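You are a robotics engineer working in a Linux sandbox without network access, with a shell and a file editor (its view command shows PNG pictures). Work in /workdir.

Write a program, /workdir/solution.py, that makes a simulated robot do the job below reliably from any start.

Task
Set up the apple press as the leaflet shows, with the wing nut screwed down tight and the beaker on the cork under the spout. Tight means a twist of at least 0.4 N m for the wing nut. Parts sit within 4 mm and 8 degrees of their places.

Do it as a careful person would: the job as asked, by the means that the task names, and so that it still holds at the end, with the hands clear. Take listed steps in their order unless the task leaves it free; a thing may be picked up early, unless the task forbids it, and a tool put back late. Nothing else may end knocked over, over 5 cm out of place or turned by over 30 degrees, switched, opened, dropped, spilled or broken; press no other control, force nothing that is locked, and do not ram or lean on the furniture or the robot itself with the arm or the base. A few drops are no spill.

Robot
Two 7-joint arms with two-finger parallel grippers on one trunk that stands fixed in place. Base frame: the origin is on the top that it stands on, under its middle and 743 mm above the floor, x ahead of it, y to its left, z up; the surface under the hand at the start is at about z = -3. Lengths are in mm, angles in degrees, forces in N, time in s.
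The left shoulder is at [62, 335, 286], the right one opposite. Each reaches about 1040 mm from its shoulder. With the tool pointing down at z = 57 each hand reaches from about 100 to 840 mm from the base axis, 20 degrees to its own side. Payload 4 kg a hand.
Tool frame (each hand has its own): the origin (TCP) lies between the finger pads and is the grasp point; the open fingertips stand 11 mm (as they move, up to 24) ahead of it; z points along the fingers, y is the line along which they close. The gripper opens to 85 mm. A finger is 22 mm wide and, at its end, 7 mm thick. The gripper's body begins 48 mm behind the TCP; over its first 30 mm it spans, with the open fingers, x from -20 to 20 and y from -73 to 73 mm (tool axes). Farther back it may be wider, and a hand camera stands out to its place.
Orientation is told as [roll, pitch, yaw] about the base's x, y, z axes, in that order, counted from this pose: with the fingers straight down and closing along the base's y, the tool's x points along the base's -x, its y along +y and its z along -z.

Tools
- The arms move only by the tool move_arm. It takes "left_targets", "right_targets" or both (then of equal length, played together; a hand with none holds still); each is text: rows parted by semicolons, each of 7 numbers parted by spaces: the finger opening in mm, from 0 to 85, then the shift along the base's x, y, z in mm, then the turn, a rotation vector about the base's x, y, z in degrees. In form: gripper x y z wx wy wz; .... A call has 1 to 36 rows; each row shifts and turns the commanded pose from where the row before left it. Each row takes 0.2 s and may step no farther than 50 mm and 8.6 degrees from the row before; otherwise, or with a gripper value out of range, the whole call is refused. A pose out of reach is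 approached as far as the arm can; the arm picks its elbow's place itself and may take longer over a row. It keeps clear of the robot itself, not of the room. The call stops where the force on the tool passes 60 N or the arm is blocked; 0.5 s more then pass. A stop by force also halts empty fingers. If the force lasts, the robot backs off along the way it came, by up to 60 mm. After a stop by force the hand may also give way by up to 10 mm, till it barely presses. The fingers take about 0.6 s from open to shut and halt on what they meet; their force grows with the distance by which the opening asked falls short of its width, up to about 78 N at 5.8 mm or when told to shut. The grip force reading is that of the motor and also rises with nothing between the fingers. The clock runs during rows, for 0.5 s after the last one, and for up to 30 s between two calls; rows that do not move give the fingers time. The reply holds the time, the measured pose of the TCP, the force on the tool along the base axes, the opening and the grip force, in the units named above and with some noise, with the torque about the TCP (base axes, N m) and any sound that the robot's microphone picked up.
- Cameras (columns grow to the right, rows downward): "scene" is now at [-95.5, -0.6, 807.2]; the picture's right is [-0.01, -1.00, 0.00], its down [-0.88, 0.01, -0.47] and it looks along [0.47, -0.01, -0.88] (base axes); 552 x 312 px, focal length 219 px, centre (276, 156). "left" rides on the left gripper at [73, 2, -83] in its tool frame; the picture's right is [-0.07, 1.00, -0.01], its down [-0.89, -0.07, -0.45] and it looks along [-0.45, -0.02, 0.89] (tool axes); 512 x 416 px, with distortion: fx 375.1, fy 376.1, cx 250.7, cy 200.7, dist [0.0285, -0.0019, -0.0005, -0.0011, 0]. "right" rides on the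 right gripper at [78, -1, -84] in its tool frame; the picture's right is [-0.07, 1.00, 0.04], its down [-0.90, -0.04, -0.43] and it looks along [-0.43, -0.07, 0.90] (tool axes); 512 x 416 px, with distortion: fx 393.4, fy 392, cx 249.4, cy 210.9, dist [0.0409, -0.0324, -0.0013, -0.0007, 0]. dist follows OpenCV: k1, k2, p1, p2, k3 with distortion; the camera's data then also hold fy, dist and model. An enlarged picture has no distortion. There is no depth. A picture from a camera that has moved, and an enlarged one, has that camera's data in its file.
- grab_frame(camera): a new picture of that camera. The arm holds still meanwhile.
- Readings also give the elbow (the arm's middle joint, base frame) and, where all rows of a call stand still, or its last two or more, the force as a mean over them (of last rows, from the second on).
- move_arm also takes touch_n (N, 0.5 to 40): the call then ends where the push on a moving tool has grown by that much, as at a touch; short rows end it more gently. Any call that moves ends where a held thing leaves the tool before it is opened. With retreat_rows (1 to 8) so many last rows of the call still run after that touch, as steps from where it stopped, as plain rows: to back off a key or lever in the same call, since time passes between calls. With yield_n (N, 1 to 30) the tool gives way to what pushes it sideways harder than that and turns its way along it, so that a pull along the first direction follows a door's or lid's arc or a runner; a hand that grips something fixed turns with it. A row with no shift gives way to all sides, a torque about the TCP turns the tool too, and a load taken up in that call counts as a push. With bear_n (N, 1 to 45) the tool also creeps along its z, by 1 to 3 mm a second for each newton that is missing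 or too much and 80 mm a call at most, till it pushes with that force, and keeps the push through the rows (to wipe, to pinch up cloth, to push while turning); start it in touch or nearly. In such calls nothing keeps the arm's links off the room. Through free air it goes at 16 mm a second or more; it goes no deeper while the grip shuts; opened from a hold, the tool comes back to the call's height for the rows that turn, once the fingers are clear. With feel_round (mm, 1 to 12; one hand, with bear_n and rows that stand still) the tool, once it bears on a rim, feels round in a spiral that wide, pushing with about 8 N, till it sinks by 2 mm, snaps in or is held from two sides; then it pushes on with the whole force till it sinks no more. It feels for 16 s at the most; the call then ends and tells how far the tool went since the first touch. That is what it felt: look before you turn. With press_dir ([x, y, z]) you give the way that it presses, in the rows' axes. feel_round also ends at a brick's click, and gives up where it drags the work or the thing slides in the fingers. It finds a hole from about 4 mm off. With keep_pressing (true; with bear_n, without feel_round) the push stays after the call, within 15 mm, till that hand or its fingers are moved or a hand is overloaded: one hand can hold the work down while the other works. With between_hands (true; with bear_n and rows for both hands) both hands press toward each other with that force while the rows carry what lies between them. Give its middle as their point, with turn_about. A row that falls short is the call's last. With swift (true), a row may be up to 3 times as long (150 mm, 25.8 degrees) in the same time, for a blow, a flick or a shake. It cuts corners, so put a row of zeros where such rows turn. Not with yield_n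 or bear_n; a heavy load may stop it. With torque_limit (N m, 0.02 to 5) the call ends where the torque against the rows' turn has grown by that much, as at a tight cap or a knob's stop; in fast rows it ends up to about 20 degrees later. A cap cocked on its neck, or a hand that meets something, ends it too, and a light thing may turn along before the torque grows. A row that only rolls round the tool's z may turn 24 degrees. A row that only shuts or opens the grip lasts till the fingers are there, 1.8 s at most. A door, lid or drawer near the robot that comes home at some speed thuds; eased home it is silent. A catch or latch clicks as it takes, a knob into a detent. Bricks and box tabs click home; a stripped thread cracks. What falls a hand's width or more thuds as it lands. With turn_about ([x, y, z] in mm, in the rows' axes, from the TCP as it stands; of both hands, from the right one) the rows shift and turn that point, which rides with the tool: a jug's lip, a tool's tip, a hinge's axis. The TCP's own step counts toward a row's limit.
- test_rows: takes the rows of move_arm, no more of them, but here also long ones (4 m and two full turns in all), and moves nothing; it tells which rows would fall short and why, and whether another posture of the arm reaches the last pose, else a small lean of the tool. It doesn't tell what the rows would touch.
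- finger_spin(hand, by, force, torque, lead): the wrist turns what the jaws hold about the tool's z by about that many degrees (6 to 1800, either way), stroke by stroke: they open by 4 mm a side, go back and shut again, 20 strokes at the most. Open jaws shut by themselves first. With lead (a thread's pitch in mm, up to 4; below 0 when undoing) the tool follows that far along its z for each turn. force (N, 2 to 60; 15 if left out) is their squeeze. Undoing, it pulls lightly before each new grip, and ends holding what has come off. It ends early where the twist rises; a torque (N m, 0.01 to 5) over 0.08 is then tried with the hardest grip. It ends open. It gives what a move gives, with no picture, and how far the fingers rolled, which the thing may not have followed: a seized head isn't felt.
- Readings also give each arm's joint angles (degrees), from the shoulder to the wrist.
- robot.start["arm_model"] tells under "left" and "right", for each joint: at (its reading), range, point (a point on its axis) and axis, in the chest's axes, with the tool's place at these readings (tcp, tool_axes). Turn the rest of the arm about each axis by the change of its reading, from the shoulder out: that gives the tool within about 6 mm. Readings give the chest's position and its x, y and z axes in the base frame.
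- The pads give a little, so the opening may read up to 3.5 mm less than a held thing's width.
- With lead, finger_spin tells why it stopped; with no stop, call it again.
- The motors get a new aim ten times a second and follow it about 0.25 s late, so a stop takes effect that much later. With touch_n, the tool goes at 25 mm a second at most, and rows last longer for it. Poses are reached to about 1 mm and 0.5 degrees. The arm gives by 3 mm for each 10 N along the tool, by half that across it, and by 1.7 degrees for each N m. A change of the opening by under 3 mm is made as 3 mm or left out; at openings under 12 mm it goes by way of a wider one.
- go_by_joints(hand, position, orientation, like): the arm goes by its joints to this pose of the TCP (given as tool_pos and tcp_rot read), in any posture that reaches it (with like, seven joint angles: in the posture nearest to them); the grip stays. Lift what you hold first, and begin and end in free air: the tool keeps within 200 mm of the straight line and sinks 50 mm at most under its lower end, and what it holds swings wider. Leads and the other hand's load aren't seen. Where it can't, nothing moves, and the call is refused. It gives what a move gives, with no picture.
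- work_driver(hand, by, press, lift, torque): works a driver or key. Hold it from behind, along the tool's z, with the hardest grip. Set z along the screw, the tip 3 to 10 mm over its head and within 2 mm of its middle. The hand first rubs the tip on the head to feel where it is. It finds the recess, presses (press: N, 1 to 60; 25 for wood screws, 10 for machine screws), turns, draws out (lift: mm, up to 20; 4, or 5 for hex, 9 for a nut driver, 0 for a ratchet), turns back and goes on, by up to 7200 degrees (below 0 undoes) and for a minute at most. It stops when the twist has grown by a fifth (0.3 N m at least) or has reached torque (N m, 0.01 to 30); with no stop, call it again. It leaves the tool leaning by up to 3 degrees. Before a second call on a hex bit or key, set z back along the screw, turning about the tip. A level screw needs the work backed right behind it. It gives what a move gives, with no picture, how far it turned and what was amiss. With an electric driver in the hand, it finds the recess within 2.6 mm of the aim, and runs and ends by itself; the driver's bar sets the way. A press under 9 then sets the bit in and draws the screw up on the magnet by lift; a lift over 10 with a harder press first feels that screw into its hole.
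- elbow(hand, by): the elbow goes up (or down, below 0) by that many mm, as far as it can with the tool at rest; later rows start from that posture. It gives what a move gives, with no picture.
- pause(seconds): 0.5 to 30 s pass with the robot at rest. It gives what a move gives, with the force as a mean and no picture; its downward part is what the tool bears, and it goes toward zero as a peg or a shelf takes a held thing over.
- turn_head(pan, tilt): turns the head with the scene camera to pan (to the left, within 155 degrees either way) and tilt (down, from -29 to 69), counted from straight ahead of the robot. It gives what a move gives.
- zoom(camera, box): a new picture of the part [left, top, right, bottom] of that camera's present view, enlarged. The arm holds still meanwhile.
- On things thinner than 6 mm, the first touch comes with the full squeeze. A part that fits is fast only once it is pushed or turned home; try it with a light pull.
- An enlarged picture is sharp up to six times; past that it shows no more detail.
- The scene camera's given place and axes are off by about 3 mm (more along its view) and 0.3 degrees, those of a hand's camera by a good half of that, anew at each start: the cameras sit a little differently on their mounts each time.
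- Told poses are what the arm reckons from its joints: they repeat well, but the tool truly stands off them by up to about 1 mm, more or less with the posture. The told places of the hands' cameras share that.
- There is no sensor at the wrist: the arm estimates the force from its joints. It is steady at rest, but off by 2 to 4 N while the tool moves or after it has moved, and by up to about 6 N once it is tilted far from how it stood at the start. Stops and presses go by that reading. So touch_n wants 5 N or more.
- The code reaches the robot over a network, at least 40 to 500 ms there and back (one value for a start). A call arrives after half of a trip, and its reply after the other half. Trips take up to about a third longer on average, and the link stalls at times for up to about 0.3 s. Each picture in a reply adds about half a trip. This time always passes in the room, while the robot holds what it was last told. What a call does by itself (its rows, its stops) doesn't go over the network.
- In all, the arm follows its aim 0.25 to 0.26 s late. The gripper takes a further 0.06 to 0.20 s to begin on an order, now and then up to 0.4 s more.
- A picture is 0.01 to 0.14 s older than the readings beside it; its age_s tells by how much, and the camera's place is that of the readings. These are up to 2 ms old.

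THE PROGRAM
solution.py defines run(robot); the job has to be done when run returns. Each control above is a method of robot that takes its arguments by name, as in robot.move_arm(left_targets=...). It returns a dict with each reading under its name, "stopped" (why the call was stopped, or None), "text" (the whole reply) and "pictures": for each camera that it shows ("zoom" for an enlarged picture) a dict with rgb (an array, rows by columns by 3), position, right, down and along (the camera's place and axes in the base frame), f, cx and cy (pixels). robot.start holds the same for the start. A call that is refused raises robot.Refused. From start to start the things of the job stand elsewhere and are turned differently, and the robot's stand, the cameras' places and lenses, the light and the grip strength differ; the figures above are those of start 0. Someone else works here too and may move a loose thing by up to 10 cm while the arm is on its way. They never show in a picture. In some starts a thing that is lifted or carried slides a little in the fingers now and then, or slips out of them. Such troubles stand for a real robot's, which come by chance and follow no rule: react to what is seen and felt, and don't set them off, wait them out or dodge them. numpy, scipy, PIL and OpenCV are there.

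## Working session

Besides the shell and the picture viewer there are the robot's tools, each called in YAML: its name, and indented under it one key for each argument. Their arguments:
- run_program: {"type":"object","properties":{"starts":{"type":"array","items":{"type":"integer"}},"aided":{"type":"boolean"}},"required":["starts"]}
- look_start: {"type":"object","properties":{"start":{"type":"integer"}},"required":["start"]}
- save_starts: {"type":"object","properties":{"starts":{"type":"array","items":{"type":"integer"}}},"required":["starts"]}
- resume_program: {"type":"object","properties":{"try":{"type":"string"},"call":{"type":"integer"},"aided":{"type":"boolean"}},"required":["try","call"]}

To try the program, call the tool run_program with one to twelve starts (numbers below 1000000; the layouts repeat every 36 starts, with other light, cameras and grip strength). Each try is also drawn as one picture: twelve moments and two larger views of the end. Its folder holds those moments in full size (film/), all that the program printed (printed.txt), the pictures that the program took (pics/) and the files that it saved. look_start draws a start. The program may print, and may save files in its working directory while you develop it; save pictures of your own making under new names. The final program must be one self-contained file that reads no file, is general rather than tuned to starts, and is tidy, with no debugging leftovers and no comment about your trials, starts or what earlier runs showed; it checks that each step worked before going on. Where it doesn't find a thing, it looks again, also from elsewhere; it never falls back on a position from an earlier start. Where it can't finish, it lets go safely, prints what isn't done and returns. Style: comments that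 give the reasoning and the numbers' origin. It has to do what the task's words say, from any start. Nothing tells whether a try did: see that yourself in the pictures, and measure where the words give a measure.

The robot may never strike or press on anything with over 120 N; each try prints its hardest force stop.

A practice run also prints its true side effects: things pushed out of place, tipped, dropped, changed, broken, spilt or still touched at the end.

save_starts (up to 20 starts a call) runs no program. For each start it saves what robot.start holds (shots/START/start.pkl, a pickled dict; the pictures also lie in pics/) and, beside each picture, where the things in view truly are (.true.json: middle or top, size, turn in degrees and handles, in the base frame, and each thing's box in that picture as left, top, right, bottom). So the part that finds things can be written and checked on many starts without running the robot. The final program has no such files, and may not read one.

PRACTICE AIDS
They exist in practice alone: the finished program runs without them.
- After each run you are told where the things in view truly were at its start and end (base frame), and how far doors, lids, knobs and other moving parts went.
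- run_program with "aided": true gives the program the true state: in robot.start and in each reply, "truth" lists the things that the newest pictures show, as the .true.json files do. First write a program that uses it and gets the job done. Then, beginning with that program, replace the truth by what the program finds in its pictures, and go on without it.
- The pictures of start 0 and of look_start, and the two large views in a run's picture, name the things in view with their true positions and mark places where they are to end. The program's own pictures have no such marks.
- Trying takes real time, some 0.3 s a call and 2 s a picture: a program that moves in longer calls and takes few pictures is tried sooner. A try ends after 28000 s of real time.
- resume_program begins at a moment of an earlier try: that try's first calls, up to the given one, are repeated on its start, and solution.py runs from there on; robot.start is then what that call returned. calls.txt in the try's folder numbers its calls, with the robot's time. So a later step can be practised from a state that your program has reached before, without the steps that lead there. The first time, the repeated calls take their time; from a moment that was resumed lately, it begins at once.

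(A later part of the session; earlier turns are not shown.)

run_program:
  starts: [13,6,11,10]
  aided: true

```text
start 13: the program ran to its end; ended at 516 s after 230 calls; force stops 0; side effects: sr press nut is still touched; picture: runs/016_start13/film.png
truly, at the start (base frame, mm): drain board middle [467.0, 129.0, 9.0], turned 105.0 degrees; press basket middle [198.0, 173.0, 32.0], turned 42.0 degrees; half-moon plate middle [645.0, 301.0, 10.0], turned -99.0 degrees; half-moon plate middle [444.0, -177.0, 10.0], turned 74.0 degrees; notched block middle [368.0, -330.0, 8.0], turned 89.0 degrees; notched block middle [142.0, 13.0, 8.0], turned -72.0 degrees; notched block middle [239.0, -474.0, 8.0], turned -152.0 degrees; notched block middle [445.0, -14.0, 8.0], turned -108.0 degrees; pressure plate middle [345.0, 347.0, 8.0], turned -103.0 degrees; enamel beaker middle [280.0, -245.0, 23.0], turned 70.0 degrees; wing nut middle [200.0, -164.0, 10.0], turned -108.0 degrees
truly, at the end (base frame, mm): drain board middle [329.0, -10.0, 88.0], turned 105.0 degrees; press basket middle [329.0, -9.0, 118.0], turned 23.0 degrees; half-moon plate middle [356.0, -9.0, 148.0], turned -90.0 degrees; half-moon plate middle [303.0, -9.0, 148.0], turned 90.0 degrees; notched block middle [353.0, -10.0, 180.0], turned 90.0 degrees; notched block middle [330.0, -33.0, 165.0], turned 0.0 degrees; notched block middle [306.0, -9.0, 180.0], turned 90.0 degrees; notched block middle [330.0, 14.0, 165.0], turned 0.0 degrees; pressure plate middle [330.0, -10.0, 199.0], turned 177.0 degrees; enamel beaker middle [280.0, -245.0, 23.0], turned 70.0 degrees; wing nut middle [329.0, -10.0, 295.0], turned 10.0 degrees

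start 6: the program ran to its end; ended at 1116 s after 623 calls; force stops 0; side effects: sr basket on the floor; picture: runs/016_start6/film.png
truly, at the start (base frame, mm): drain board middle [494.0, -6.0, 1.0], turned 87.0 degrees; press basket middle [162.0, 134.0, 25.0], turned 49.0 degrees; half-moon plate middle [473.0, 365.0, 2.0], turned 127.0 degrees; half-moon plate middle [218.0, 274.0, 2.0], turned 147.0 degrees; notched block middle [480.0, 227.0, 0.0], turned 26.0 degrees; notched block middle [296.0, -402.0, 0.0], turned 111.0 degrees; notched block middle [490.0, -205.0, 0.0], turned -68.0 degrees; notched block middle [290.0, -299.0, 0.0], turned 103.0 degrees; pressure plate middle [391.0, -284.0, 0.0], turned 44.0 degrees; enamel beaker middle [179.0, -175.0, 16.0], turned -101.0 degrees; wing nut middle [476.0, -399.0, 2.0], turned 114.0 degrees
truly, at the end (base frame, mm): drain board middle [328.0, -65.0, 81.0], turned 111.0 degrees; half-moon plate middle [473.0, 365.0, 2.0], turned 127.0 degrees; half-moon plate middle [218.0, 274.0, 2.0], turned 147.0 degrees; notched block middle [480.0, 227.0, 0.0], turned 26.0 degrees; notched block middle [296.0, -402.0, 0.0], turned 111.0 degrees; notched block middle [490.0, -205.0, 0.0], turned -68.0 degrees; notched block middle [290.0, -299.0, 0.0], turned 103.0 degrees; pressure plate middle [391.0, -284.0, 0.0], turned 44.0 degrees; enamel beaker middle [179.0, -175.0, 16.0], turned -101.0 degrees; wing nut middle [476.0, -399.0, 2.0], turned 114.0 degrees

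start 11: the program ran to its end; ended at 596 s after 264 calls; force stops 0; side effects: sr press nut is still touched; picture: runs/016_start11/film.png
truly, at the start (base frame, mm): drain board middle [340.0, 266.0, 10.0], turned -109.0 degrees; press basket middle [415.0, -216.0, 35.0], turned -128.0 degrees; half-moon plate middle [76.0, 144.0, 11.0], turned -95.0 degrees; half-moon plate middle [140.0, -9.0, 11.0], turned 72.0 degrees; notched block middle [766.0, -214.0, 9.0], turned -19.0 degrees; notched block middle [608.0, -144.0, 9.0], turned -51.0 degrees; notched block middle [924.0, 32.0, 9.0], turned 95.0 degrees; notched block middle [586.0, 149.0, 9.0], turned 87.0 degrees; pressure plate middle [234.0, -61.0, 9.0], turned 9.0 degrees; enamel beaker middle [727.0, -67.0, 25.0], turned -36.0 degrees; wing nut middle [714.0, 57.0, 11.0], turned 133.0 degrees
truly, at the end (base frame, mm): drain board middle [478.0, -12.0, 95.0], turned 30.0 degrees; press basket middle [477.0, -10.0, 128.0], turned -168.0 degrees; half-moon plate middle [477.0, 18.0, 160.0], turned 0.0 degrees; half-moon plate middle [477.0, -38.0, 160.0], turned -180.0 degrees; notched block middle [478.0, 14.0, 195.0], turned 0.0 degrees; notched block middle [502.0, -10.0, 179.0], turned -90.0 degrees; notched block middle [477.0, -35.0, 195.0], turned 180.0 degrees; notched block middle [453.0, -10.0, 179.0], turned 90.0 degrees; pressure plate middle [477.0, -12.0, 216.0], turned 9.0 degrees; enamel beaker middle [727.0, -67.0, 25.0], turned -36.0 degrees; wing nut middle [476.0, -12.0, 328.0], turned -120.0 degrees

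start 10: the program ran to its end; ended at 441 s after 229 calls; force stops 0; side effects: sr press nut is still touched; picture: runs/016_start10/film.png
truly, at the start (base frame, mm): drain board middle [467.0, 550.0, 4.0], turned 179.0 degrees; press basket middle [-3.0, 512.0, 27.0], turned 173.0 degrees; half-moon plate middle [61.0, 648.0, 5.0], turned -67.0 degrees; half-moon plate middle [456.0, 815.0, 5.0], turned -2.0 degrees; notched block middle [269.0, 47.0, 3.0], turned -81.0 degrees; notched block middle [282.0, 150.0, 3.0], turned -14.0 degrees; notched block middle [379.0, -9.0, 3.0], turned -58.0 degrees; notched block middle [111.0, 181.0, 3.0], turned -91.0 degrees; pressure plate middle [265.0, 729.0, 3.0], turned -32.0 degrees; enamel beaker middle [405.0, 83.0, 18.0], turned 55.0 degrees; wing nut middle [429.0, 270.0, 5.0], turned -90.0 degrees; press leaflet middle [610.0, 88.0, 125.0], turned -90.0 degrees
truly, at the end (base frame, mm): drain board middle [224.0, 354.0, 85.0], turned -42.0 degrees; press basket middle [224.0, 354.0, 117.0], turned 171.0 degrees; half-moon plate middle [251.0, 355.0, 148.0], turned -86.0 degrees; half-moon plate middle [197.0, 352.0, 148.0], turned 94.0 degrees; notched block middle [200.0, 352.0, 182.0], turned -86.0 degrees; notched block middle [226.0, 330.0, 166.0], turned 4.0 degrees; notched block middle [249.0, 357.0, 182.0], turned 94.0 degrees; notched block middle [223.0, 378.0, 166.0], turned 4.0 degrees; pressure plate middle [224.0, 354.0, 202.0], turned -72.0 degrees; enamel beaker middle [405.0, 83.0, 18.0], turned 55.0 degrees; wing nut middle [223.0, 354.0, 314.0], turned -25.0 degrees
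```

```bash
cd /workdir; ls; ls dev dev/src; wc dev/src/*; ls runs | tail -8; cat runs/016_start6/say.txt | cut -c1-220 | head -120
```

```text
dev
pics
runs
shots
solution.py
start0
dev:
aid.py
build.sh
cam.py
dbg.py
ed.py
kin0.py
layouts.py
lib.py
lib0.py
lib1.py
m0.png
m1.png
m2.png
meas.py
mock.py
mont.py
o1.txt
o2.txt
presses.pkl
spy.py
src
survey_prog.py
t.py
t1.py
t2.py
t3.py
t4.py
t5.py
t6.py
t7.py
t8.py
tp.sh
tplan.py
truth.py
v.png
v2.png
x1.py
x2.py
x3.py

dev/src:
10_geom.py
20_shapes.py
30_vision.py
35_find.py
40_arm.py
45_motion.py
50_plan.py
55_grasp.py
60_eyes.py
70_job.py
80_run.py
  166   773  6204 dev/src/10_geom.py
  146   917  6948 dev/src/20_shapes.py
  242  1496 11753 dev/src/30_vision.py
  153  1077  8238 dev/src/35_find.py
  109   772  6181 dev/src/40_arm.py
  120   522  5095 dev/src/45_motion.py
  257  1583 13251 dev/src/50_plan.py
  206  1568 11414 dev/src/55_grasp.py
  181  1062  9489 dev/src/60_eyes.py
  162  1016  8228 dev/src/70_job.py
   87   380  3635 dev/src/80_run.py
 1829 11166 90436 total
014_start6
015_start10
015_start11
015_start31
016_start10
016_start11
016_start13
016_start6
  #1 t1 mo l [366.4  85.7 378.1] F [0.  0.  0.1] T [-0.02, 0.01, 0.02] w 29.9 0.1 
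  pic 0 left calibrate
  #3 t3 mo l [366.4  85.6 378. ] F [-0.1  0.1 -0.1] T [-0.02, 0.0, -0.01] w 85.1 0.1 
  pic 1 left calibrate
  #5 t4 mo r [ 325.6 -188.   413.6] F [ 0.3  0.  -0.5] T [0.0, 0.05, -0.01] w 29.7 0.2 
  pic 2 right calibrate
  #7 t6 mo r [ 325.6 -188.   413.5] F [ 0.4 -0.1 -0.5] T [-0.01, 0.07, -0.01] w 84.7 0.0 
  pic 3 right calibrate
  pic 4 scene get_bearings
  pic 5 scene get_bearings
  pic 6 scene survey
  pic 7 scene survey
  pic 8 scene survey
  pic 9 scene survey
  #15 t11 go r [ 300.6 -475.8  470. ] F [-0.1  0.5 -1. ] T [-0.11, -0.02, -0.07] w 84.7 0.1 
  #16 t13 go l [254.3 -43.4 329.2] F [0.1 0.5 0. ] T [0.0, 0.09, 0.03] w 85.1 0.1 
  pic 10 left measure_press
  #18 t19 go l [ 338.6 -150.5  328.8] F [0.4 0.6 0.3] T [-0.07, 0.21, 0.1] w 85.1 0.1 
  pic 11 left measure_press
  #20 t24 go l [400.  -42.  328.9] F [-0.1 -0.3 -0.3] T [-0.08, 0.05, 0.19] w 85.1 0.1 
  pic 12 left measure_press
>press [327.6 -64.2  -9.8] -83.4 0.972 true [0.975, -10.0] head [-2.  -5.5  0. ] leaflet [ 629.6 -298.3] missing ['block']
  pic 13 scene survey
  pic 14 scene survey
  pic 15 scene survey
  pic 16 scene survey
>search [] [('ha', 215, 273), ('ha', 471, 367), ('pr', 393, -284), ('wi', 480, -399), ('bl', 291, -300), ('bl', 298, -403), ('bl', 493, -204), ('be', 180, -176), ('dr', 495, -4), ('ba', 160, 133), ('bl', 479, 229)]
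@ 25 ==== drain board
>take drain board [495.4  -4.1   0.9] right g0.0 c0.6 w27.2 lean 38
  #26 t39 go l [386.8 505.5 435.6] F [-0.4 -0.2 -0.5] T [0.09, 0.07, 0.07] w 85.1 0.1 
  #27 t45 go r [442.2  45.6 107.4] F [-0.9 -0.6 -2.1] T [-0.06, -0.32, 0.09] w 84.7 0.1 
  #28 t46 mo r [442.1  45.7 107.4] F [-1.1 -0.6 -2.1] T [-0.09, -0.36, 0.11] w 48.8 0.2 
  pic 17 right locate
>locate x [-1.2 -1.3  0.7 -0. ] sup 0.81 sh 1.00 err [0.2 0.6 0.6] yaw 0 tilt 0/0
  #30 t51 mo r [488.3  -0.6  31.4] F [-1.1  0.3 -0.7] T [-0.2, -0.11, 0.05] w 48.8 0.0 
  pic 18 right locate
>locate x [ 0.1  0.1  0.1 -0. ] sup 0.83 sh 1.00 err [-0.1  0.6  0.8] yaw 0 tilt 0/0
  #32 t53 mo r [488.8  -0.2  26.7] F [ 0. -1. -2.] T [-0.12, -0.08, -0.01] w 48.8 0.1 
  #33 t54 mo r [488.8  -0.2  26.7] F [ 0.  -0.9 -2. ] T [-0.14, -0.04, -0.02] w 31.9 0.1 
  #34 t55 mo r [488.8  -0.2  26.7] F [ 0.1 -1.2 -1.9] T [-0.04, -0.07, 0.0] w 26.8 30.3 
  #35 t58 mo r [488.   -0.6 146.7] F [-1.3 -0.6 -2.9] T [-0.2, -0.27, 0.06] w 26.8 31.1 
  pic 19 right check_hold
>hold x [ 1.2 -0.  -0.1 -0.  -0.   0. ] sup 0.86 sh 0.95 err [-0.8  0.5  0.7] yaw 0 tilt 0/0
  #37 t60 go r [422.6 -16.7 323.2] F [-0.9 -0.5 -3.9] T [-0.24, -0.23, 0.08] w 26.4 31.3 
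  #38 t62 go r [320.5 -61.1 315.9] F [-0.3 -0.7 -2.1] T [-0.14, -0.02, 0.07] w 26.0 30.7 
  pic 20 right check_hold
>hold x [ 4.5  0.   5.2 -0.   1.6  0. ] sup 0.85 sh 0.95 err [-0.7  0.4  1. ] yaw 0 tilt 2/2
  #40 t63 go r [320.9 -61.5 322.1] F [-1.3 -0.9 -3.3] T [-0.03, -0.16, 0.03] w 26.0 30.7 
  pic 21 right check_hold
>hold x [ 0.  0.  0.  0.  0. -0.] sup 0.84 sh 0.95 err [-0.4  0.4  0.5] yaw 0 tilt 0/0
  #42 t64 mo r [321.2 -61.6 322. ] F [-1.3 -0.9 -3.3] T [-0.01, -0.17, 0.01] w 26.0 30.4 
  #43 t72 mo r [320.9 -61.5 217. ] F [-0.2  0.  -3.3] T [-0.2, -0.04, 0.04] w 26.0 31.0 
  #44 t80 mo r [321.  -60.6 113.3] F [-1.6 -0.1 -0.8] T [-0.11, -0.19, 0.21] w 26.0 31.3 stopped in row 36 (right hand): touch
>short 1.1
  #45 t81 mo r [320.9 -61.6 113.2] F [-2.2 -0.3 -0.7] T [-0.13, -0.25, 0.21] w 31.9 0.1 
  #46 t84 mo r [267.8 -37.6 183.1] F [-1.4 -0.9 -1. ] T [-0.11, -0.17, 0.05] w 31.9 0.0 
  pic 22 right inspect
>inspect x [-0.2 -0.2  1.5 -0.  -0.2 -0. ] sup 0.87 sh 0.73 err [-0.6  0.6  1. ] yaw 0 tilt 0/0 | seat err [-0.4  0.8 -0.5] yaw 0 tilt 0/0
@ 47 ==== basket
>take basket [160.7 133.6  24.2] right g0.0 c0.6 w12.1 lean 32
  #48 t92 go r [251.  162.2 143.4] F [-1.  -0.7  0.3] T [0.08, -0.24, -0.13] w 31.9 0.1 
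  #49 t93 mo r [250.9 162.2 143.4] F [-0.9 -0.7  0.3] T [0.1, -0.24, -0.13] w 34.8 0.1 
  pic 23 right locate
>locate x [ 1.1  0.4  0.2 -0. ] sup 0.70 sh 0.99 err [-0.2  0.  -0.6] yaw 0 tilt 0/0
  #51 t97 mo r [206.3 175.7  72.4] F [ 0.  -1.1 -0.4] T [0.08, 0.02, -0.12] w 34.8 0.1 
  pic 24 right locate
>locate x [ 0.1 -0.3  0.  -0. ] sup 0.70 sh 1.00 err [-0.4  0.3 -0.7] yaw 0 tilt 0/0
  #53 t98 mo r [206.3 175.8  72.6] F [-0.1 -0.7 -0.3] T [0.02, -0.01, -0.11] w 20.0 0.3 
  #54 t100 mo r [206.6 176.2  65.6] F [-1.5 -1.3  1.2] T [0.04, -0.17, -0.02] w 20.0 0.7 stopped in row 6 (right hand): touch
  #55 t101 mo r [206.8 176.3  66.6] F [-0.9 -0.4  0.6] T [0.01, -0.19, -0.04] w 20.0 0.1 
  #56 t102 mo r [206.7 176.3  66.6] F [-0.9 -0.6  0.6] T [0.01, -0.19, -0.03] w 16.7 0.0 
  #57 t103 mo r [207.1 176.2  67. ] F [-0.1 -1.9  0.7] T [0.31, -0.33, -0.06] w 12.1 30.7 
  #58 t107 mo r [206.8 176.1 202.4] F [-0.6 -0.2 -8.1] T [0.38, -0.46, -0.08] w 12.1 30.9 
  pic 25 right check_hold
>hold x [-1.4  0.2 -1.1  1.3 -0.1  2.3] sup 0.76 sh 0.63 err [0.5 0.5 1. ] yaw 0 tilt 0/1
  #60 t108 go r [171.2 145.7 293.4] F [ 0.5 -1.3 -8. ] T [0.43, -0.41, -0.04] w 12.3 30.9 
  #61 t110 go r [343.3  15.3 357.8] F [-0.1 -2.3  2.9] T [-0.1, -0.33, -0.2] w 0.0 24.9 stopped (right hand): the held thing left the tool; the commanded pose is now the measured one
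!! Trying again, as the right arm did not get there: stopped (right hand): the held thing left the tool; the commanded pose is now the measured one.
  #62 t112 mo r [340.1  18.2 355.7] F [ 0.5 -0.1  0.1] T [-0.06, 0.0, -0.01] w 0.0 24.9 
@ 62 ==== basket
  pic 26 scene survey
  pic 27 scene survey
  pic 28 scene survey
  pic 29 scene survey
  #67 t114 go r [ 425.6 -152.2  302.5] F [-1.3  0.1  1.2] T [-0.15, -0.11, -0.28] w 0.0 25.0 
  pic 30 right search
  #69 t119 go r [  -2.1 -545.2  295.4] F [-1.3 -0.7 -1.4] T [0.07, -0.29, -0.13] w 0.0 25.5 
  #70 t122 go l [548.6  98.2 388.2] F [0.9 0.4 1.4] T [-0.02, 0.21, -0.05] w 85.1 0.0 
  #71 t124 go l [ 265.4 -322.7  292.9] F [-0.2  0.  -0.4] T [-0.01, 0.13, 0.06] w 85.1 0.1 
  pic 31 left search
  pic 32 scene survey
  pic 33 scene survey
  pic 34 scene survey
  pic 35 scene survey
  #77 t129 go l [433.7  -2.9 346. ] F [ 0.  -1.2  1.3] T [0.29, 0.14, 0.03] w 85.1 0.1 
  #78 t131 go l [318.2 304.5 294.5] F [-0.3  0.4  0.6] T [-0.01, 0.08, 0.08] w 85.1 0.2 
  #79 t134 go r [ 361.  -462.   453.8] F [-1.3 -1.5 -1.1] T [0.06, -0.14, 0.05] w 0.0 25.1 
  #80 t137 go r [ 646.7 -101.3  302.8] F [-0.7  0.1  0.6] T [-0.12, -0.05, -0.18] w 0.0 24.8 
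  pic 36 right search
  #82 t142 go l [318.5 645.5 342.6] F [0.1 0.2 0.8] T [-0.07, 0.04, 0.04] w 85.1 0.0 
  #83 t145 go r [229.2 314.4 302. ] F [ 0.2 -0.1 -0.7] T [0.13, 0.03, -0.09] w 0.0 24.9 
  pic 37 right search
  #85 t149 go r [ 575.3 -137.   309.9] F [-1.3 -0.8 -0.5] T [0.03, -0.19, -0.11] w 0.0 24.9 
  #86 t151 go r [ 379.  -588.3  302.7] F [-1.   0.4 -1.2] T [-0.12, -0.1, -0.08] w 0.0 25.2 
  pic 38 right search
  pic 39 scene survey
  pic 40 scene survey
  pic 41 scene survey
  pic 42 scene survey
  #92 t155 go r [ 112.5 -504.3  323.2] F [-0.5 -0.6 -0.8] T [0.11, -0.07, -0.01] w 0.0 25.3 
  pic 43 right search
  #94 t160 go r [ 373.7 -173.7  302.7] F [-1.3 -1.4  1.6] T [0.11, -0.32, -0.12] w 0.0 25.1 
  pic 44 right search
  #96 t164 go r [ 653.5 -515.8  302.7] F [-1.8 -0.8  0.1] T [0.03, -0.27, 0.04] w 0.0 25.0 
  pic 45 right search
  pic 46 scene survey
  pic 47 scene survey
  pic 48 scene survey
  pic 49 scene survey
  #102 t171 go l [128.2 506.  292.2] F [0.5 0.4 0.4] T [-0.08, 0.3, 0.11] w 85.1 0.0 
```

```bash
cd /workdir/dev; cat src/70_job.py src/80_run.py
```

```text
# --------------------------------------------------------------------------------------
# Taking a part up and putting it down.
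# --------------------------------------------------------------------------------------

TOUCH = 8.0   # N; twice what the force reading is off by while the tool moves


class Hands(Eyes):
    def forget(self, part, why):
        self.loose.remove(part)
        self.gone.append(part)
        raise Trouble(why)

    def locate(self, arm, part, views, reach):
        """Adds a view of a loose part and corrects its pose; two views also give its height."""
        screens = [thing for thing in self.things if thing is not part]
        views.append(self.look(arm, around(part, 8 + 2 * reach)))
        seen, result = settle(views[-1:], part, screens, reach, 0.7)
        if result.support < 0.5 or result.share < 0.15:
            self.forget(part, f"the {part.kind} is not where it was")
        part.pose = settle(views, seen, screens, 1, 0.7)[0].pose if views[1:] else seen.pose

    def take(self, part, line):
        """Picks a part up. It may be moved till the last moment, so the hand looks twice."""
        arm, grasp, (hover, _, pose, _, lifted) = line.arm, line.grasp, line.poses
        on_part, lift, views = inverse(part.pose) @ pose, step_between(pose, lifted)[0], []
        self.approach(line)
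        arm.way_out = [hover]
        arm.grip(grasp.wide)
        self.locate(arm, part, views, 6)
        pose = part.pose @ on_part
        if self.hand_gap(arm.hand(pose, grasp.wide), part) < -1:
            raise Trouble(f"there is no room for the fingers beside the {part.kind}")
        if arm.move(between(pose, hover, 0.7), stepped(pose, 5 * UP), pace=5, touch_n=TOUCH):
            self.forget(part, f"the hand met something on its way to the {part.kind}")
        self.locate(arm, part, views, 2)
        pose = part.pose @ on_part
        if part.kind == "basket":
            # Only 16 mm of its wall stand above the pulp, so the finger feels for the pulp.
            arm.grip(grasp.width + 8)
            pose = stepped(pose, -5 * UP)
        if arm.move(pose, pace=2, touch_n=TOUCH - 2):
            arm.move(stepped(arm.aim, 1.5 * UP))
        arm.grip(grasp.width + RELEASE)
        arm.grip(0)
        # The basket's wall lies aslant between the pads, which makes its width less sure.
        if abs(arm.width - grasp.width) > (6 if part.kind == "basket" else 3.5):
            arm.grip(grasp.wide)
            self.forget(part, f"the fingers missed the {part.kind}")
        self.loose.remove(part)
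        arm.held, arm.grasp = part.at(grasp.hold), grasp
        arm.way_out = [stepped(arm.aim, lift)]
        arm.move(stepped(arm.aim, 12 * UP), *arm.way_out, pace=12)
        arm.way_out = []

    def check_hold(self, arm, view=None):
        """Measures how the part sits in the fingers, where it may have slid or turned."""
        held = arm.held
        view = view or self.look(arm, around(held.at(arm.pose @ held.pose), 20))
        spread = (2, 1, 2, 4, 3, 4) if held.kind == "basket" else (2, 0.4, 2, 0.5, 3, 0.5)
        result = fit([view], [(gripped(held), self.things)], spread)
        if result.support < 0.65:
            wider = fit([view], [(gripped(held), self.things)], 3 * np.array(spread))
            result = wider if wider.support > result.support + 0.05 else result
        arm.held = held.at(inverse(view.tool) @ gripped(held)(result.x, view).pose)
        if result.support < 0.45:
            raise Trouble(f"the {held.kind} has shifted in the fingers")

    def bring(self, arm, seats):
        """Carries the held part to above one of the seats, and returns that seat."""
        self.check_hold(arm)
        for _ in range(4):
            planned = arm.held
            # The hold is known to about 2 mm, so the hand may seem to graze by that much.
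            line = self.placing(arm, planned, arm.grasp, seats, 0.004, 2)
            with contextlib.suppress(NoWay):
                if line:
                    self.approach(line)
                    self.check_hold(arm)
                    if apart(planned, arm.held) < 6:
                        return line.poses[2] @ planned.pose
        raise Trouble(f"the {arm.held.kind} cannot be put there as it is held")

    def line_up(self, arm, seat):
        """The seat, shifted as far as the parts that carry it are, seen beside the held part.

        One picture of both is free of the errors of the arm and of the camera's place.
        """
        part = arm.held.at(seat)
        below = [thing for thing in self.fitted if thing.pose[2, 3] < seat[2, 3] - 8
                 and thing.gap_to(part) < 1]
        view = self.look(arm, np.vstack([around(thing, 12) for thing in [part, *below]]))
        self.check_hold(arm, view)
        offsets = []
        for thing in below:
            screens = [arm.held.at(view.tool @ arm.held.pose),
                       *(other for other in self.things if other is not thing)]
            seen, result = settle([view], thing, screens, 1.2, 0.5)
            seen = seen if result.support > 0.6 and result.share > 0.2 else thing
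            offsets.append(apply(inverse(seat) @ seen.pose @ inverse(thing.seat), seat[:3, 3]))
        x, y, _ = np.mean(offsets, axis=0)
        # A block's notches fix it only lengthwise.
        return seat @ shift(x, y * (part.kind != "block"))

    def lower(self, arm, seat, slack, offsets=()):
        """Lowers the held part till it bears; if that is too early, tries a little to the side."""
        for x, y in [(0, 0), *offsets]:
            pose = seat @ shift(x, y) @ inverse(arm.held.pose)
            height = arm.aim[2, 3] - pose[2, 3]
            arm.move(stepped(pose, height * UP), stepped(pose, -4 * UP), pace=3, touch_n=TOUCH)
            if arm.pose[2, 3] - pose[2, 3] < slack:
                return
            arm.move(stepped(arm.aim, 5 * UP))
            self.check_hold(arm)
        raise Trouble(f"the {arm.held.kind} does not go down to its place")

    def put(self, arm, seats, fitting):
        """Puts the held part on one of the seats and lets go; returns it as it should lie."""
        seat, kind = self.bring(arm, seats), arm.held.kind
        hover, near, pose, *_ = self.place_line(arm.held, seat)
        arm.way_out = [hover]
        arm.move(hover)
        if not fitting:
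            self.lower(arm, seat, 8)
        elif kind == "beaker":
            # It has 7 mm under the spout, and goes in with half of that under its foot.
            arm.way_out = [near, hover]
            if arm.move(near, stepped(pose, 3 * UP), pace=4, touch_n=TOUCH):
                raise Trouble("the beaker met something on its way under the spout")
            self.lower(arm, seat, 4)
        elif kind in THREADED:
            # The basket is caught 11 mm too high if it stands on the drain board's hub.
            self.lower(arm, seat, 6, ring(2, 5) + ring(4, 6))
        else:
            # The basket's rim is 16 mm above a half-moon's seat; notches are 4 mm deep.
            arm.move(stepped(pose, (12 if kind == "block" else 24) * UP), pace=5, touch_n=TOUCH)
            offsets = ([(x, 0) for x in (1.5, -1.5, 3, -3)] if kind == "block"
                       else [(0, -1.5), (1.5, -1), (-1.5, -1), (0, 1.5), (0, -3)])
            self.lower(arm, self.line_up(arm, seat), 2.5 if kind == "block" else 4, offsets)
        part = arm.held.at(seat)
        self.let_go(arm)
        return part

    def let_go(self, arm):
        arm.held = None
        arm.grip(max(arm.width, arm.grasp.width) + RELEASE)
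        arm.way_out = [self.free_air(arm.aim, -arm.aim[:3, 2], 89)]
        arm.back_out()

    def inspect(self, arm, part):
        """How a part lies that should lie so, or None if it is not to be seen there."""
        screens = [thing for thing in self.things if thing is not part]
        view = self.look(arm, around(part, 15))
        spin = 1e-3 if part.kind in ROUND else 2
        result = fit([view], [(floating(part), screens)], (2, 2, 1.5, 1.5, 1.5, spin))
        return floating(part)(result.x, view) if result.support > 0.5 else None


def ring(radius, count):
    return [radius * turn(z=yaw)[:2, 0] for yaw in np.arange(count) * 360 / count]


# --------------------------------------------------------------------------------------
# The job.
# --------------------------------------------------------------------------------------

# The leaflet's steps: a part and its seats (x, y, z, yaw) in the press's frame. Each height
# is the sum of the parts below, less 4 mm for each layer of notches.
LEAFLET = [("drain board", [(0, 0, TRAY_FLOOR, 0)]),
           ("basket", [(0, 0, 90, 0)]),
           ("half-moon", [(0, 0, 144, 0), (0, 0, 144, 180)]),
           ("block", [(24, 0, 164, 90), (-24, 0, 164, 90)]),
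           ("block", [(0, 24, 180, 0), (0, -24, 180, 0)]),
           ("pressure plate", [(0, 0, 200, 0)]),
           ("wing nut", [(0, 0, 220, 0)]),
           ("beaker", [(CORK_X, 0, CORK_TOP, 0)])]
PATIENCE = 12   # setbacks at one step


class Job(Hands):
    def seat(self, x, y, z, yaw):
        return self.press.pose @ shift(*np.multiply((x, y, z), self.press.scale)) @ turn(z=yaw)

    def fetch(self, kind, seats):
        """Picks up a part of this kind so that it can go to one of the seats; returns the arm."""
        for _ in range(3):
            if not any(part.kind == kind for part in self.loose):
                self.search([kind], 12)
            # A part that lies amiss on the press comes first, as it is in the others' way.
            parts = sorted((part for part in self.loose if part.kind == kind),
                           key=lambda part: norm((part.centre - self.press.centre)[:2]))
            for part in parts:
                line = self.choose(part, seats)
                if line:
                    self.take(part, line)
                    return line.arm
            # Out of a corner, a part is first brought to a free spot.
            for part in parts:
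                line, spot = self.relay(part, seats)
                if line:
                    self.take(part, line)
                    self.loose.append(self.put(line.arm, [spot], fitting=False))
                    break
            else:
                break
        raise Trouble(f"no {kind} was found within reach")

    def fit_part(self, kind, seats):
        arm = self.fetch(kind, seats)
        if kind == "wing nut":
            return self.screw_on(arm, seats)
        wanted = self.put(arm, seats, fitting=True)
        part = self.inspect(arm, wanted) or wanted
        part.seat = wanted.pose
        self.fitted.append(part)
        del seats[np.argmin([norm(part.at(seat).centre - wanted.centre) for seat in seats])]

    def recover(self):
        """After a setback: both hands back in free air, and empty."""
        for arm in self.arms:
            if arm.held:
                arm.grip(0)
                if arm.width < 2:
                    self.gone.append(arm.held.at(arm.pose @ arm.held.pose))
                    arm.held = None
            arm.back_out()
            if arm.held:
                self.loose.append(self.put(arm, self.free_spots(), fitting=False))

    def persist(self, step, *arguments):
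        for self.setbacks in range(PATIENCE):
            try:
                self.recover()
                return step(*arguments)
            except Trouble as trouble:
                print(f"Trying again, as {trouble}.")
        raise Trouble("the step failed too often")

    def work(self):
        for arm in self.arms:
            self.calibrate(arm)
        self.persist(self.get_bearings)
        self.persist(self.search, KIT, 5)
        for kind, places in LEAFLET:
            seats = [self.seat(*place) for place in places]
            while seats:
                self.persist(self.fit_part, kind, seats)
```

```bash
cd /workdir/dev; cat src/45_motion.py src/50_plan.py
```

```text
# --------------------------------------------------------------------------------------
# Driving an arm.
# --------------------------------------------------------------------------------------

MAX_ROWS, MAX_TURN, MAX_OPENING = 36, 8.0, 85.0   # move_arm's limits, the turn rounded down


class Trouble(Exception):
    """A step has not gone as planned; the job looks again and makes a new plan."""


class Arm:
    """One arm: its readings, the pose it was last told to take (aim), and what it holds."""

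    def __init__(self, robot, readings, side):
        self.robot, self.readings, self.side = robot, readings, side
        self.chain = Chain(robot.start, side)
        self.lens = View(side, readings["pictures"][side])
        self.mount = inverse(self.pose) @ self.lens.pose
        self.camera_error = np.zeros(3)   # tool axes
        self.aim, self.opening = self.pose, MAX_OPENING
        self.held = self.grasp = None     # a thing, with its pose in the tool frame
        self.way_out = []                 # poses that lead back to free air

    def read(self, name):
        return np.array(self.readings[f"{self.side}_{name}"], float)

    @property
    def pose(self):
        pose = shift(*self.read("tool_pos"))
        pose[:3, :3] = Rotation.from_euler("xyz", self.read("tcp_rot"), degrees=True).as_matrix()
        return pose @ DOWN

    @property
    def posture(self):
        return self.read("joint angles")

    @property
    def width(self):
        return float(self.read("gripper_width"))

    @property
    def post(self):
        """Balls round the part of the arm that never moves away: foot to shoulder."""
        return column(self.chain.foot, self.chain.points[1], 52)

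    @property
    def body(self):
        """Balls round the arm as it stands."""
        return self.balls(self.posture, self.held)[0]

    def balls(self, postures, held=None):
        carried = np.vstack([HAND_BALLS, held.balls]) if held else HAND_BALLS
        return self.chain.balls(postures, carried)

    def hand(self, pose, opening):
        return gripper(round(opening), tuple(self.mount[:3, 3].round())).at(pose)

    def call(self, tool, **arguments):
        reply = getattr(self.robot, tool)(**arguments)
        self.readings.update(reply)
        return reply["stopped"]

    def play(self, rows, **limits):
        """Runs rows of (opening, shift, turn); tells whether one of the limits ended them."""
        for first in range(0, len(rows), MAX_ROWS):
            part = rows[first:first + MAX_ROWS]
            text = "; ".join(" ".join(f"{v:.4f}" for v in np.hstack(row)) for row in part)
            stopped = self.call("move_arm", **{f"{self.side}_targets": text}, **limits)
            trail = [self.aim]
            for _, move, spin in part:
                for _ in range(40):
                    trail.append(stepped(trail[-1], move / 40, spin / 40))
            self.aim, self.opening = trail[-1], part[-1][0]
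            if stopped:
                # After a stop the robot's aim lies on the rows' line, as far as the tool got.
                miss = (np.array(trail) - self.pose) * [100, 100, 100, 1]
                self.aim = trail[np.argmin(np.square(miss).sum(axis=(1, 2)))]
                if "now the measured one" in self.readings["text"]:
                    self.aim = self.pose
                if not limits or "left the tool" in stopped:
                    raise Trouble(f"the {self.side} arm was stopped: {stopped}")
                return True
        return False

    def move(self, *poses, pace=25, **limits):
        """Straight lines through the poses, at `pace` mm a row."""
        rows = []
        for a, b in zip([self.aim, *poses], poses):
            move, spin = step_between(a, b)
            count = int(max(norm(move) / pace, norm(spin) / MAX_TURN)) + 1
            rows += [(self.opening, move / count, spin / count)] * count
        return self.play(rows, **limits)

    def grip(self, opening):
        self.play([(min(opening, MAX_OPENING), np.zeros(3), np.zeros(3))] * 2)

    def back_out(self):
        way, self.way_out = self.way_out, []
        if way:
            self.move(*way, pace=12)

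    def swing(self, posture, splits=3):
        """Goes to a posture on the straight line between the joint angles."""
        pose = self.chain.forward(posture)[0][0]
        angles = Rotation.from_matrix((pose @ DOWN)[:3, :3]).as_euler("xyz", degrees=True)
        try:
            stopped = self.call("go_by_joints", hand=self.side, position=pose[:3, 3].tolist(),
                                orientation=angles.tolist(), like=posture.tolist())
            self.aim = self.pose if stopped else pose
        except self.robot.Refused:
            # It takes shorter swings more readily, and a very short one is a straight line.
            if splits:
                self.swing((self.posture + posture) / 2, splits - 1)
                return self.swing(posture, splits - 1)
            stopped = self.move(pose)
        if stopped:
            raise Trouble(f"the {self.side} arm did not get there: {stopped}")


# --------------------------------------------------------------------------------------
# Planning: which postures keep clear of everything, and the way from one to the next.
# --------------------------------------------------------------------------------------

FAR = 80.0          # gaps wider than this are all equally good
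SWING_GAP = 25.0    # go_by_joints may miss a posture by some degrees, the elbow by about this
LINK_GAP = 12.0     # rows are followed more closely
CLUTTER = 55.0      # with SWING_GAP, swings pass over any part, even one that has been moved
LINKS = len(LINK_BALLS)
WALLS = Thing("walls", np.eye(4), solids=SURROUNDINGS)
# Till the leaflet has been found, the arms keep out of all the space where it can stand.
BACK_STRIP = Thing("leaflet", np.eye(4), solids=[Box((-675, 200, 0), (715, 500, 290))])


def ball_gaps(a, b):
    """The smallest gap from each ball of a (..., n, 4) to the balls b (m, 4) or (..., m, 4)."""
    if b.ndim == 2:
        apart = cdist(a[..., :3].reshape(-1, 3), b[:, :3]) - b[:, 3]
        return apart.min(axis=1).reshape(a.shape[:-1]) - a[..., 3]
    a, b = a[..., :, None, :], b[..., None, :, :]
    return (norm(a[..., :3] - b[..., :3]) - a[..., 3] - b[..., 3]).min(axis=-1)


class NoWay(Trouble):
    """No free way was found; nothing has moved."""


Course = collections.namedtuple("Course", "index postures cost")


class Room:
    """What is known of the table and the things on it."""

    def __init__(self, arms):
        self.arms, self.random = arms, np.random.default_rng(0)
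        self.press = self.leaflet = None
        self.loose = []      # parts that lie about
        self.fitted = []     # parts that are in their places
        self.setbacks = 0    # at the present step; each one makes the next plan more random
        self.feet = [Thing("foot", shift(*arm.chain.foot), solids=[FOOT_PLATE]) for arm in arms]

    @property
    def table(self):
        return self.press.pose[2, 3] if self.press else TABLE_GUESS

    @property
    def things(self):
        if not self.press:
            return [TRUNK]
        return [TRUNK, *self.feet, self.press, WALLS.at(self.press.pose),
                self.leaflet or BACK_STRIP.at(self.press.pose), *self.loose, *self.fitted]

    def other(self, arm):
        return next(each for each in self.arms if each is not arm)

    @property
    def posts(self):
        return np.vstack([MAST, *(arm.post for arm in self.arms)])

    def room_gaps(self, balls, without=None):
        centres, radii = balls[..., :3], balls[..., 3]
        gaps = np.minimum(FAR, centres[..., 2] - radii - self.table - CLUTTER)
        for thing in self.things:
            near = norm(centres - thing.centre) < thing.radius + radii + FAR
            if thing is not without and near.any():
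                gaps[near] = np.minimum(gaps[near], thing.distance(centres[near]) - radii[near])
        return gaps

    def gaps(self, arm, postures, held=None, both=False, without=None):
        """The gap round each of the arm's balls; with `both`, to the other arm as it stands."""
        balls = arm.balls(postures, held)
        other = self.other(arm)
        robot = np.vstack([MAST, other.post, other.body[:None if both else 0]])
        gaps = np.minimum(self.room_gaps(balls, without), ball_gaps(balls, robot))
        gaps[:, FOREARM:] = np.minimum(gaps[:, FOREARM:], ball_gaps(balls[:, FOREARM:], arm.post))
        gaps[:, LINKS:] = np.minimum(gaps[:, LINKS:],
                                     ball_gaps(balls[:, LINKS:], balls[:, :FOREARM - 1]))
        # The nearer to the shoulder, the less a ball strays, and the less of a gap it needs.
        gaps[:, :SHOULDER] = FAR
        gaps[:, SHOULDER:SHOULDER + 7] += np.linspace(40, 0, 7)
        return np.minimum(gaps, FAR)

    def hand_gap(self, hand, without=None):
        """The gap round a gripper or a part, by its true shape."""
        gaps = [hand.gap_to(thing) for thing in self.things if thing is not without]
        posts = self.posts
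        return min(*gaps, (hand.distance(posts[:, :3]) - posts[:, 3]).min() - LINK_GAP)

    def cramped(self, arm):
        """Whether the arm stands so near the shelf that its elbow cannot point straight up."""
        return self.room_gaps(arm.balls(np.zeros(7))[0, SHOULDER + 4:FOREARM]).min() < SWING_GAP

    def reach(self, arm, poses, margin):
        """A random elbow-up posture for each pose, and which of them exist.

        The wrist keeps to one of its two folds, so that no swing has to tip the hand over, and
        the arm to one turn about the vertical, so that none has to go round the back.
        """
        to = poses[:, :3, 3] - arm.chain.foot
        seeds = self.random.normal([0, 15, 0, 90, 0, 70, 0], [10, 30, 50, 20, 30, 20, 0],
                                   (len(poses), 7))
        # The first joint turns the arm toward the pose, and the third one turns it back.
        seeds[:, 0] += np.degrees(np.arctan2(to[:, 1], to[:, 0])) * arm.chain.axes[0, 2] + seeds[:, 2]
        seeds[:, 6] = self.random.uniform(-170, 170, len(poses))
        postures, good = arm.chain.solve(seeds, poses, margin=margin)
        # The shoulder can be turned over without a change of shape: take the nearer reading.
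        over = postures * [1, -1, 1, 1, 1, 1, 1]
        over[:, [0, 2]] = wrap(over[:, [0, 2]] + 180)
        nearer = ((norm(over - arm.posture) < norm(postures - arm.posture))
                  & (np.abs(over[:, :3]).max(axis=1) < 160))
        if self.cramped(arm):   # the way to the other reading leads over the top
            nearer = over[:, 1] * arm.posture[1] > 0
            good &= ~nearer | (np.abs(over[:, :3]).max(axis=1) < 170)
        postures[nearer] = over[nearer]
        return postures, good & (postures[:, 5] > 0) & (np.abs(postures[:, 0] - postures[:, 2]) < 190)

    def strain(self, arm, postures, gaps):
        """The cost of postures near a joint's end, stretched, elbow out, or close to something."""
        ends = np.minimum(postures - arm.chain.ends[0], arm.chain.ends[1] - postures)
        return (np.square(np.maximum(0, 1 - ends / 20)).sum(axis=1) * 3
                + np.square(np.maximum(0, 1 - np.abs(postures[:, [3, 5]]) / 35)).sum(axis=1) * 3
                + np.square(np.sin(np.radians(postures[:, 1:3])).prod(axis=1)) * 4
                + np.square(1 - gaps[:, :LINKS].min(axis=1) / FAR) * 2)

    def courses(self, arm, lines, first=None, last=None, without=None):
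        """Postures in which the arm can follow straight lines, each a list of poses.

        The lines begin and end in free air, holding `first` and `last`.
        """
        if not lines:
            return []
        index = np.repeat(np.arange(len(lines)), 8 + 60 // len(lines))
        lines = np.array(lines)[index]
        postures, good = self.reach(arm, lines[:, 1], 5)
        trails, cost = np.zeros((len(index), 0, 7)), np.zeros(len(index))
        for k in range(lines.shape[1]):
            index, lines, trails, cost = index[good], lines[good], trails[good], cost[good]
            if not len(index):
                return []
            postures, good = arm.chain.solve(postures[good], lines[:, k], rounds=15)
            end = k in (0, lines.shape[1] - 1)
            gaps = self.gaps(arm, postures, (last if k else first) if end else None,
                             without=without if k else None)
            good &= gaps.min(axis=1) > SWING_GAP if end else gaps[:, WRIST].min(axis=1) > LINK_GAP
            if k:
                good &= np.abs(postures - trails[:, -1]).max(axis=1) < 50
            good &= postures[:, 5] > 5
            trails = np.hstack([trails, postures[:, None]])
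            cost = np.maximum(cost, self.strain(arm, postures, gaps))
        return [Course(*each) for each in zip(index[good], trails[good], cost[good])]

    def stations(self, arm, count=120):
        """Random free postures, high above the table, with the tool leaning as it does now."""
        found = []
        for _ in range(8):
            poses = []
            for bearing, yaw, reach, z in self.random.uniform((-2.4, -180, 180, 250),
                                                              (2.4, 180, 600, 540), (250, 4)):
                poses.append(turn(z=yaw) @ (arm.pose if arm.held else DOWN))
                poses[-1][:3, 3] = (arm.chain.foot
                                    + [reach * np.cos(bearing), reach * np.sin(bearing), z])
            postures, good = self.reach(arm, np.array(poses), 8)
            good &= self.gaps(arm, postures, arm.held, True).min(axis=1) > 1.5 * SWING_GAP
            found += list(postures[good])
            if len(found) > count:
                break
        return np.reshape(found[:count], (-1, 7))

    def can_swing(self, arm, a, b):
        line = np.linspace(a, b, int(np.abs(b - a).max() / 2.5) + 3)
        if arm.held:
            # Parts stay about as level as they are at both ends, above all the full basket.
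            up = arm.chain.forward(line)[0][:, 2, :3]
            limit = 20 if arm.held.kind == "basket" else 35
            if np.maximum(up @ up[0], up @ up[-1]).min() < np.cos(np.radians(limit)):
                return False
        gaps = self.gaps(arm, line, arm.held, True)
        return (gaps >= np.minimum(SWING_GAP, np.minimum(gaps[0], gaps[-1]) - 3)).all()

    def route(self, arm, goal):
        """Postures that lead to the goal, by way of as few stations as it takes."""
        if self.can_swing(arm, arm.posture, goal):
            return [goal]
        nodes = np.vstack([arm.posture, goal, self.stations(arm),
                           *(self.above(arm, end) for end in (arm.posture, goal))])
        lengths = cdist(nodes, nodes) ** 2 + 90 ** 2   # short swings are more often free
        free = set()
        for _ in range(600):
            before = dijkstra(lengths, indices=0, return_predecessors=True)[1]
            way = [1]
            while way[0] > 0:
                way.insert(0, before[way[0]])
            if way[0] < 0:
                break
            for a, b in zip(way, way[1:]):
                if (a, b) not in free and not self.can_swing(arm, nodes[a], nodes[b]):
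                    lengths[a, b] = lengths[b, a] = 0
                    break
                free.add((a, b))
            else:
                for k in range(len(way) - 2, 0, -1):
                    if self.can_swing(arm, nodes[way[k - 1]], nodes[way[k + 1]]):
                        del way[k]
                return list(nodes[way[1:]])
        raise NoWay(f"no free way for the {arm.side} arm")

    def above(self, arm, posture):
        """Free postures a little above this one, which lead out of a narrow place."""
        pose = arm.chain.forward(posture)[0][0]
        poses = [stepped(pose, self.random.uniform((-80, -80, 40), (80, 80, 260)))
                 for _ in range(12)]
        postures = arm.chain.solve([posture] * len(poses), poses, margin=6)[0]
        return postures[self.gaps(arm, postures, arm.held, True).min(axis=1) > SWING_GAP]

    def travel(self, arm, goal):
        for station in self.route(arm, goal) if norm(goal - arm.posture) > 0.1 else ():
            # Short swings stay within the bounds that go_by_joints sets for the tool's path.
            for posture in hops(arm.chain, arm.posture, station):
                arm.swing(posture)

    def make_way(self, arm, wanted, gap=80):
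        """Takes an arm clear of the space (balls) that is wanted, and to its own side if it can."""
        def merit(posture):
            balls = arm.balls(posture)[0, FOREARM - 6:]
            inward = (balls[:, 1] * np.sign(arm.chain.foot[1])).min()
            return min(ball_gaps(balls, wanted).min(), 2 * gap) + 0.5 * min(inward - 230, 0)

        if merit(arm.posture) < gap:
            postures = sorted([arm.posture, *self.stations(arm)],
                              key=lambda each: 0.2 * norm(each - arm.posture) - merit(each))
            near = (each for each in postures
                    if merit(each) > min(gap, merit(postures[0]) - 20)
                    and self.can_swing(arm, arm.posture, each))
            self.travel(arm, next(near, postures[0]))

    def approach(self, line):
        """Brings an arm to the beginning of its line, with the other arm out of the way."""
        other, wanted = self.other(line.arm), line.arm.balls(line.postures).reshape(-1, 4)
        for _ in range(3):
            with contextlib.suppress(NoWay):
                self.make_way(other, wanted)
                if ball_gaps(other.body[SHOULDER + 2:], wanted).min() > LINK_GAP:
                    return self.travel(line.arm, line.postures[0])
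            # The arms may stand in each other's way: this one goes back first.
            self.make_way(line.arm, other.body)
        raise NoWay("the arms cannot pass each other")


def hops(chain, a, b):
    """Splits a swing till the tool keeps near the straight line and hardly sinks."""
    path = chain.forward(np.linspace(a, b, 13))[0][:, :3, 3]
    stray = norm(path - np.linspace(path[0], path[-1], 13)).max()
    if stray < 150 and path[:, 2].min() > min(path[0, 2], path[-1, 2]) - 30:
        return [b]
    return hops(chain, a, (a + b) / 2) + hops(chain, (a + b) / 2, b)
```

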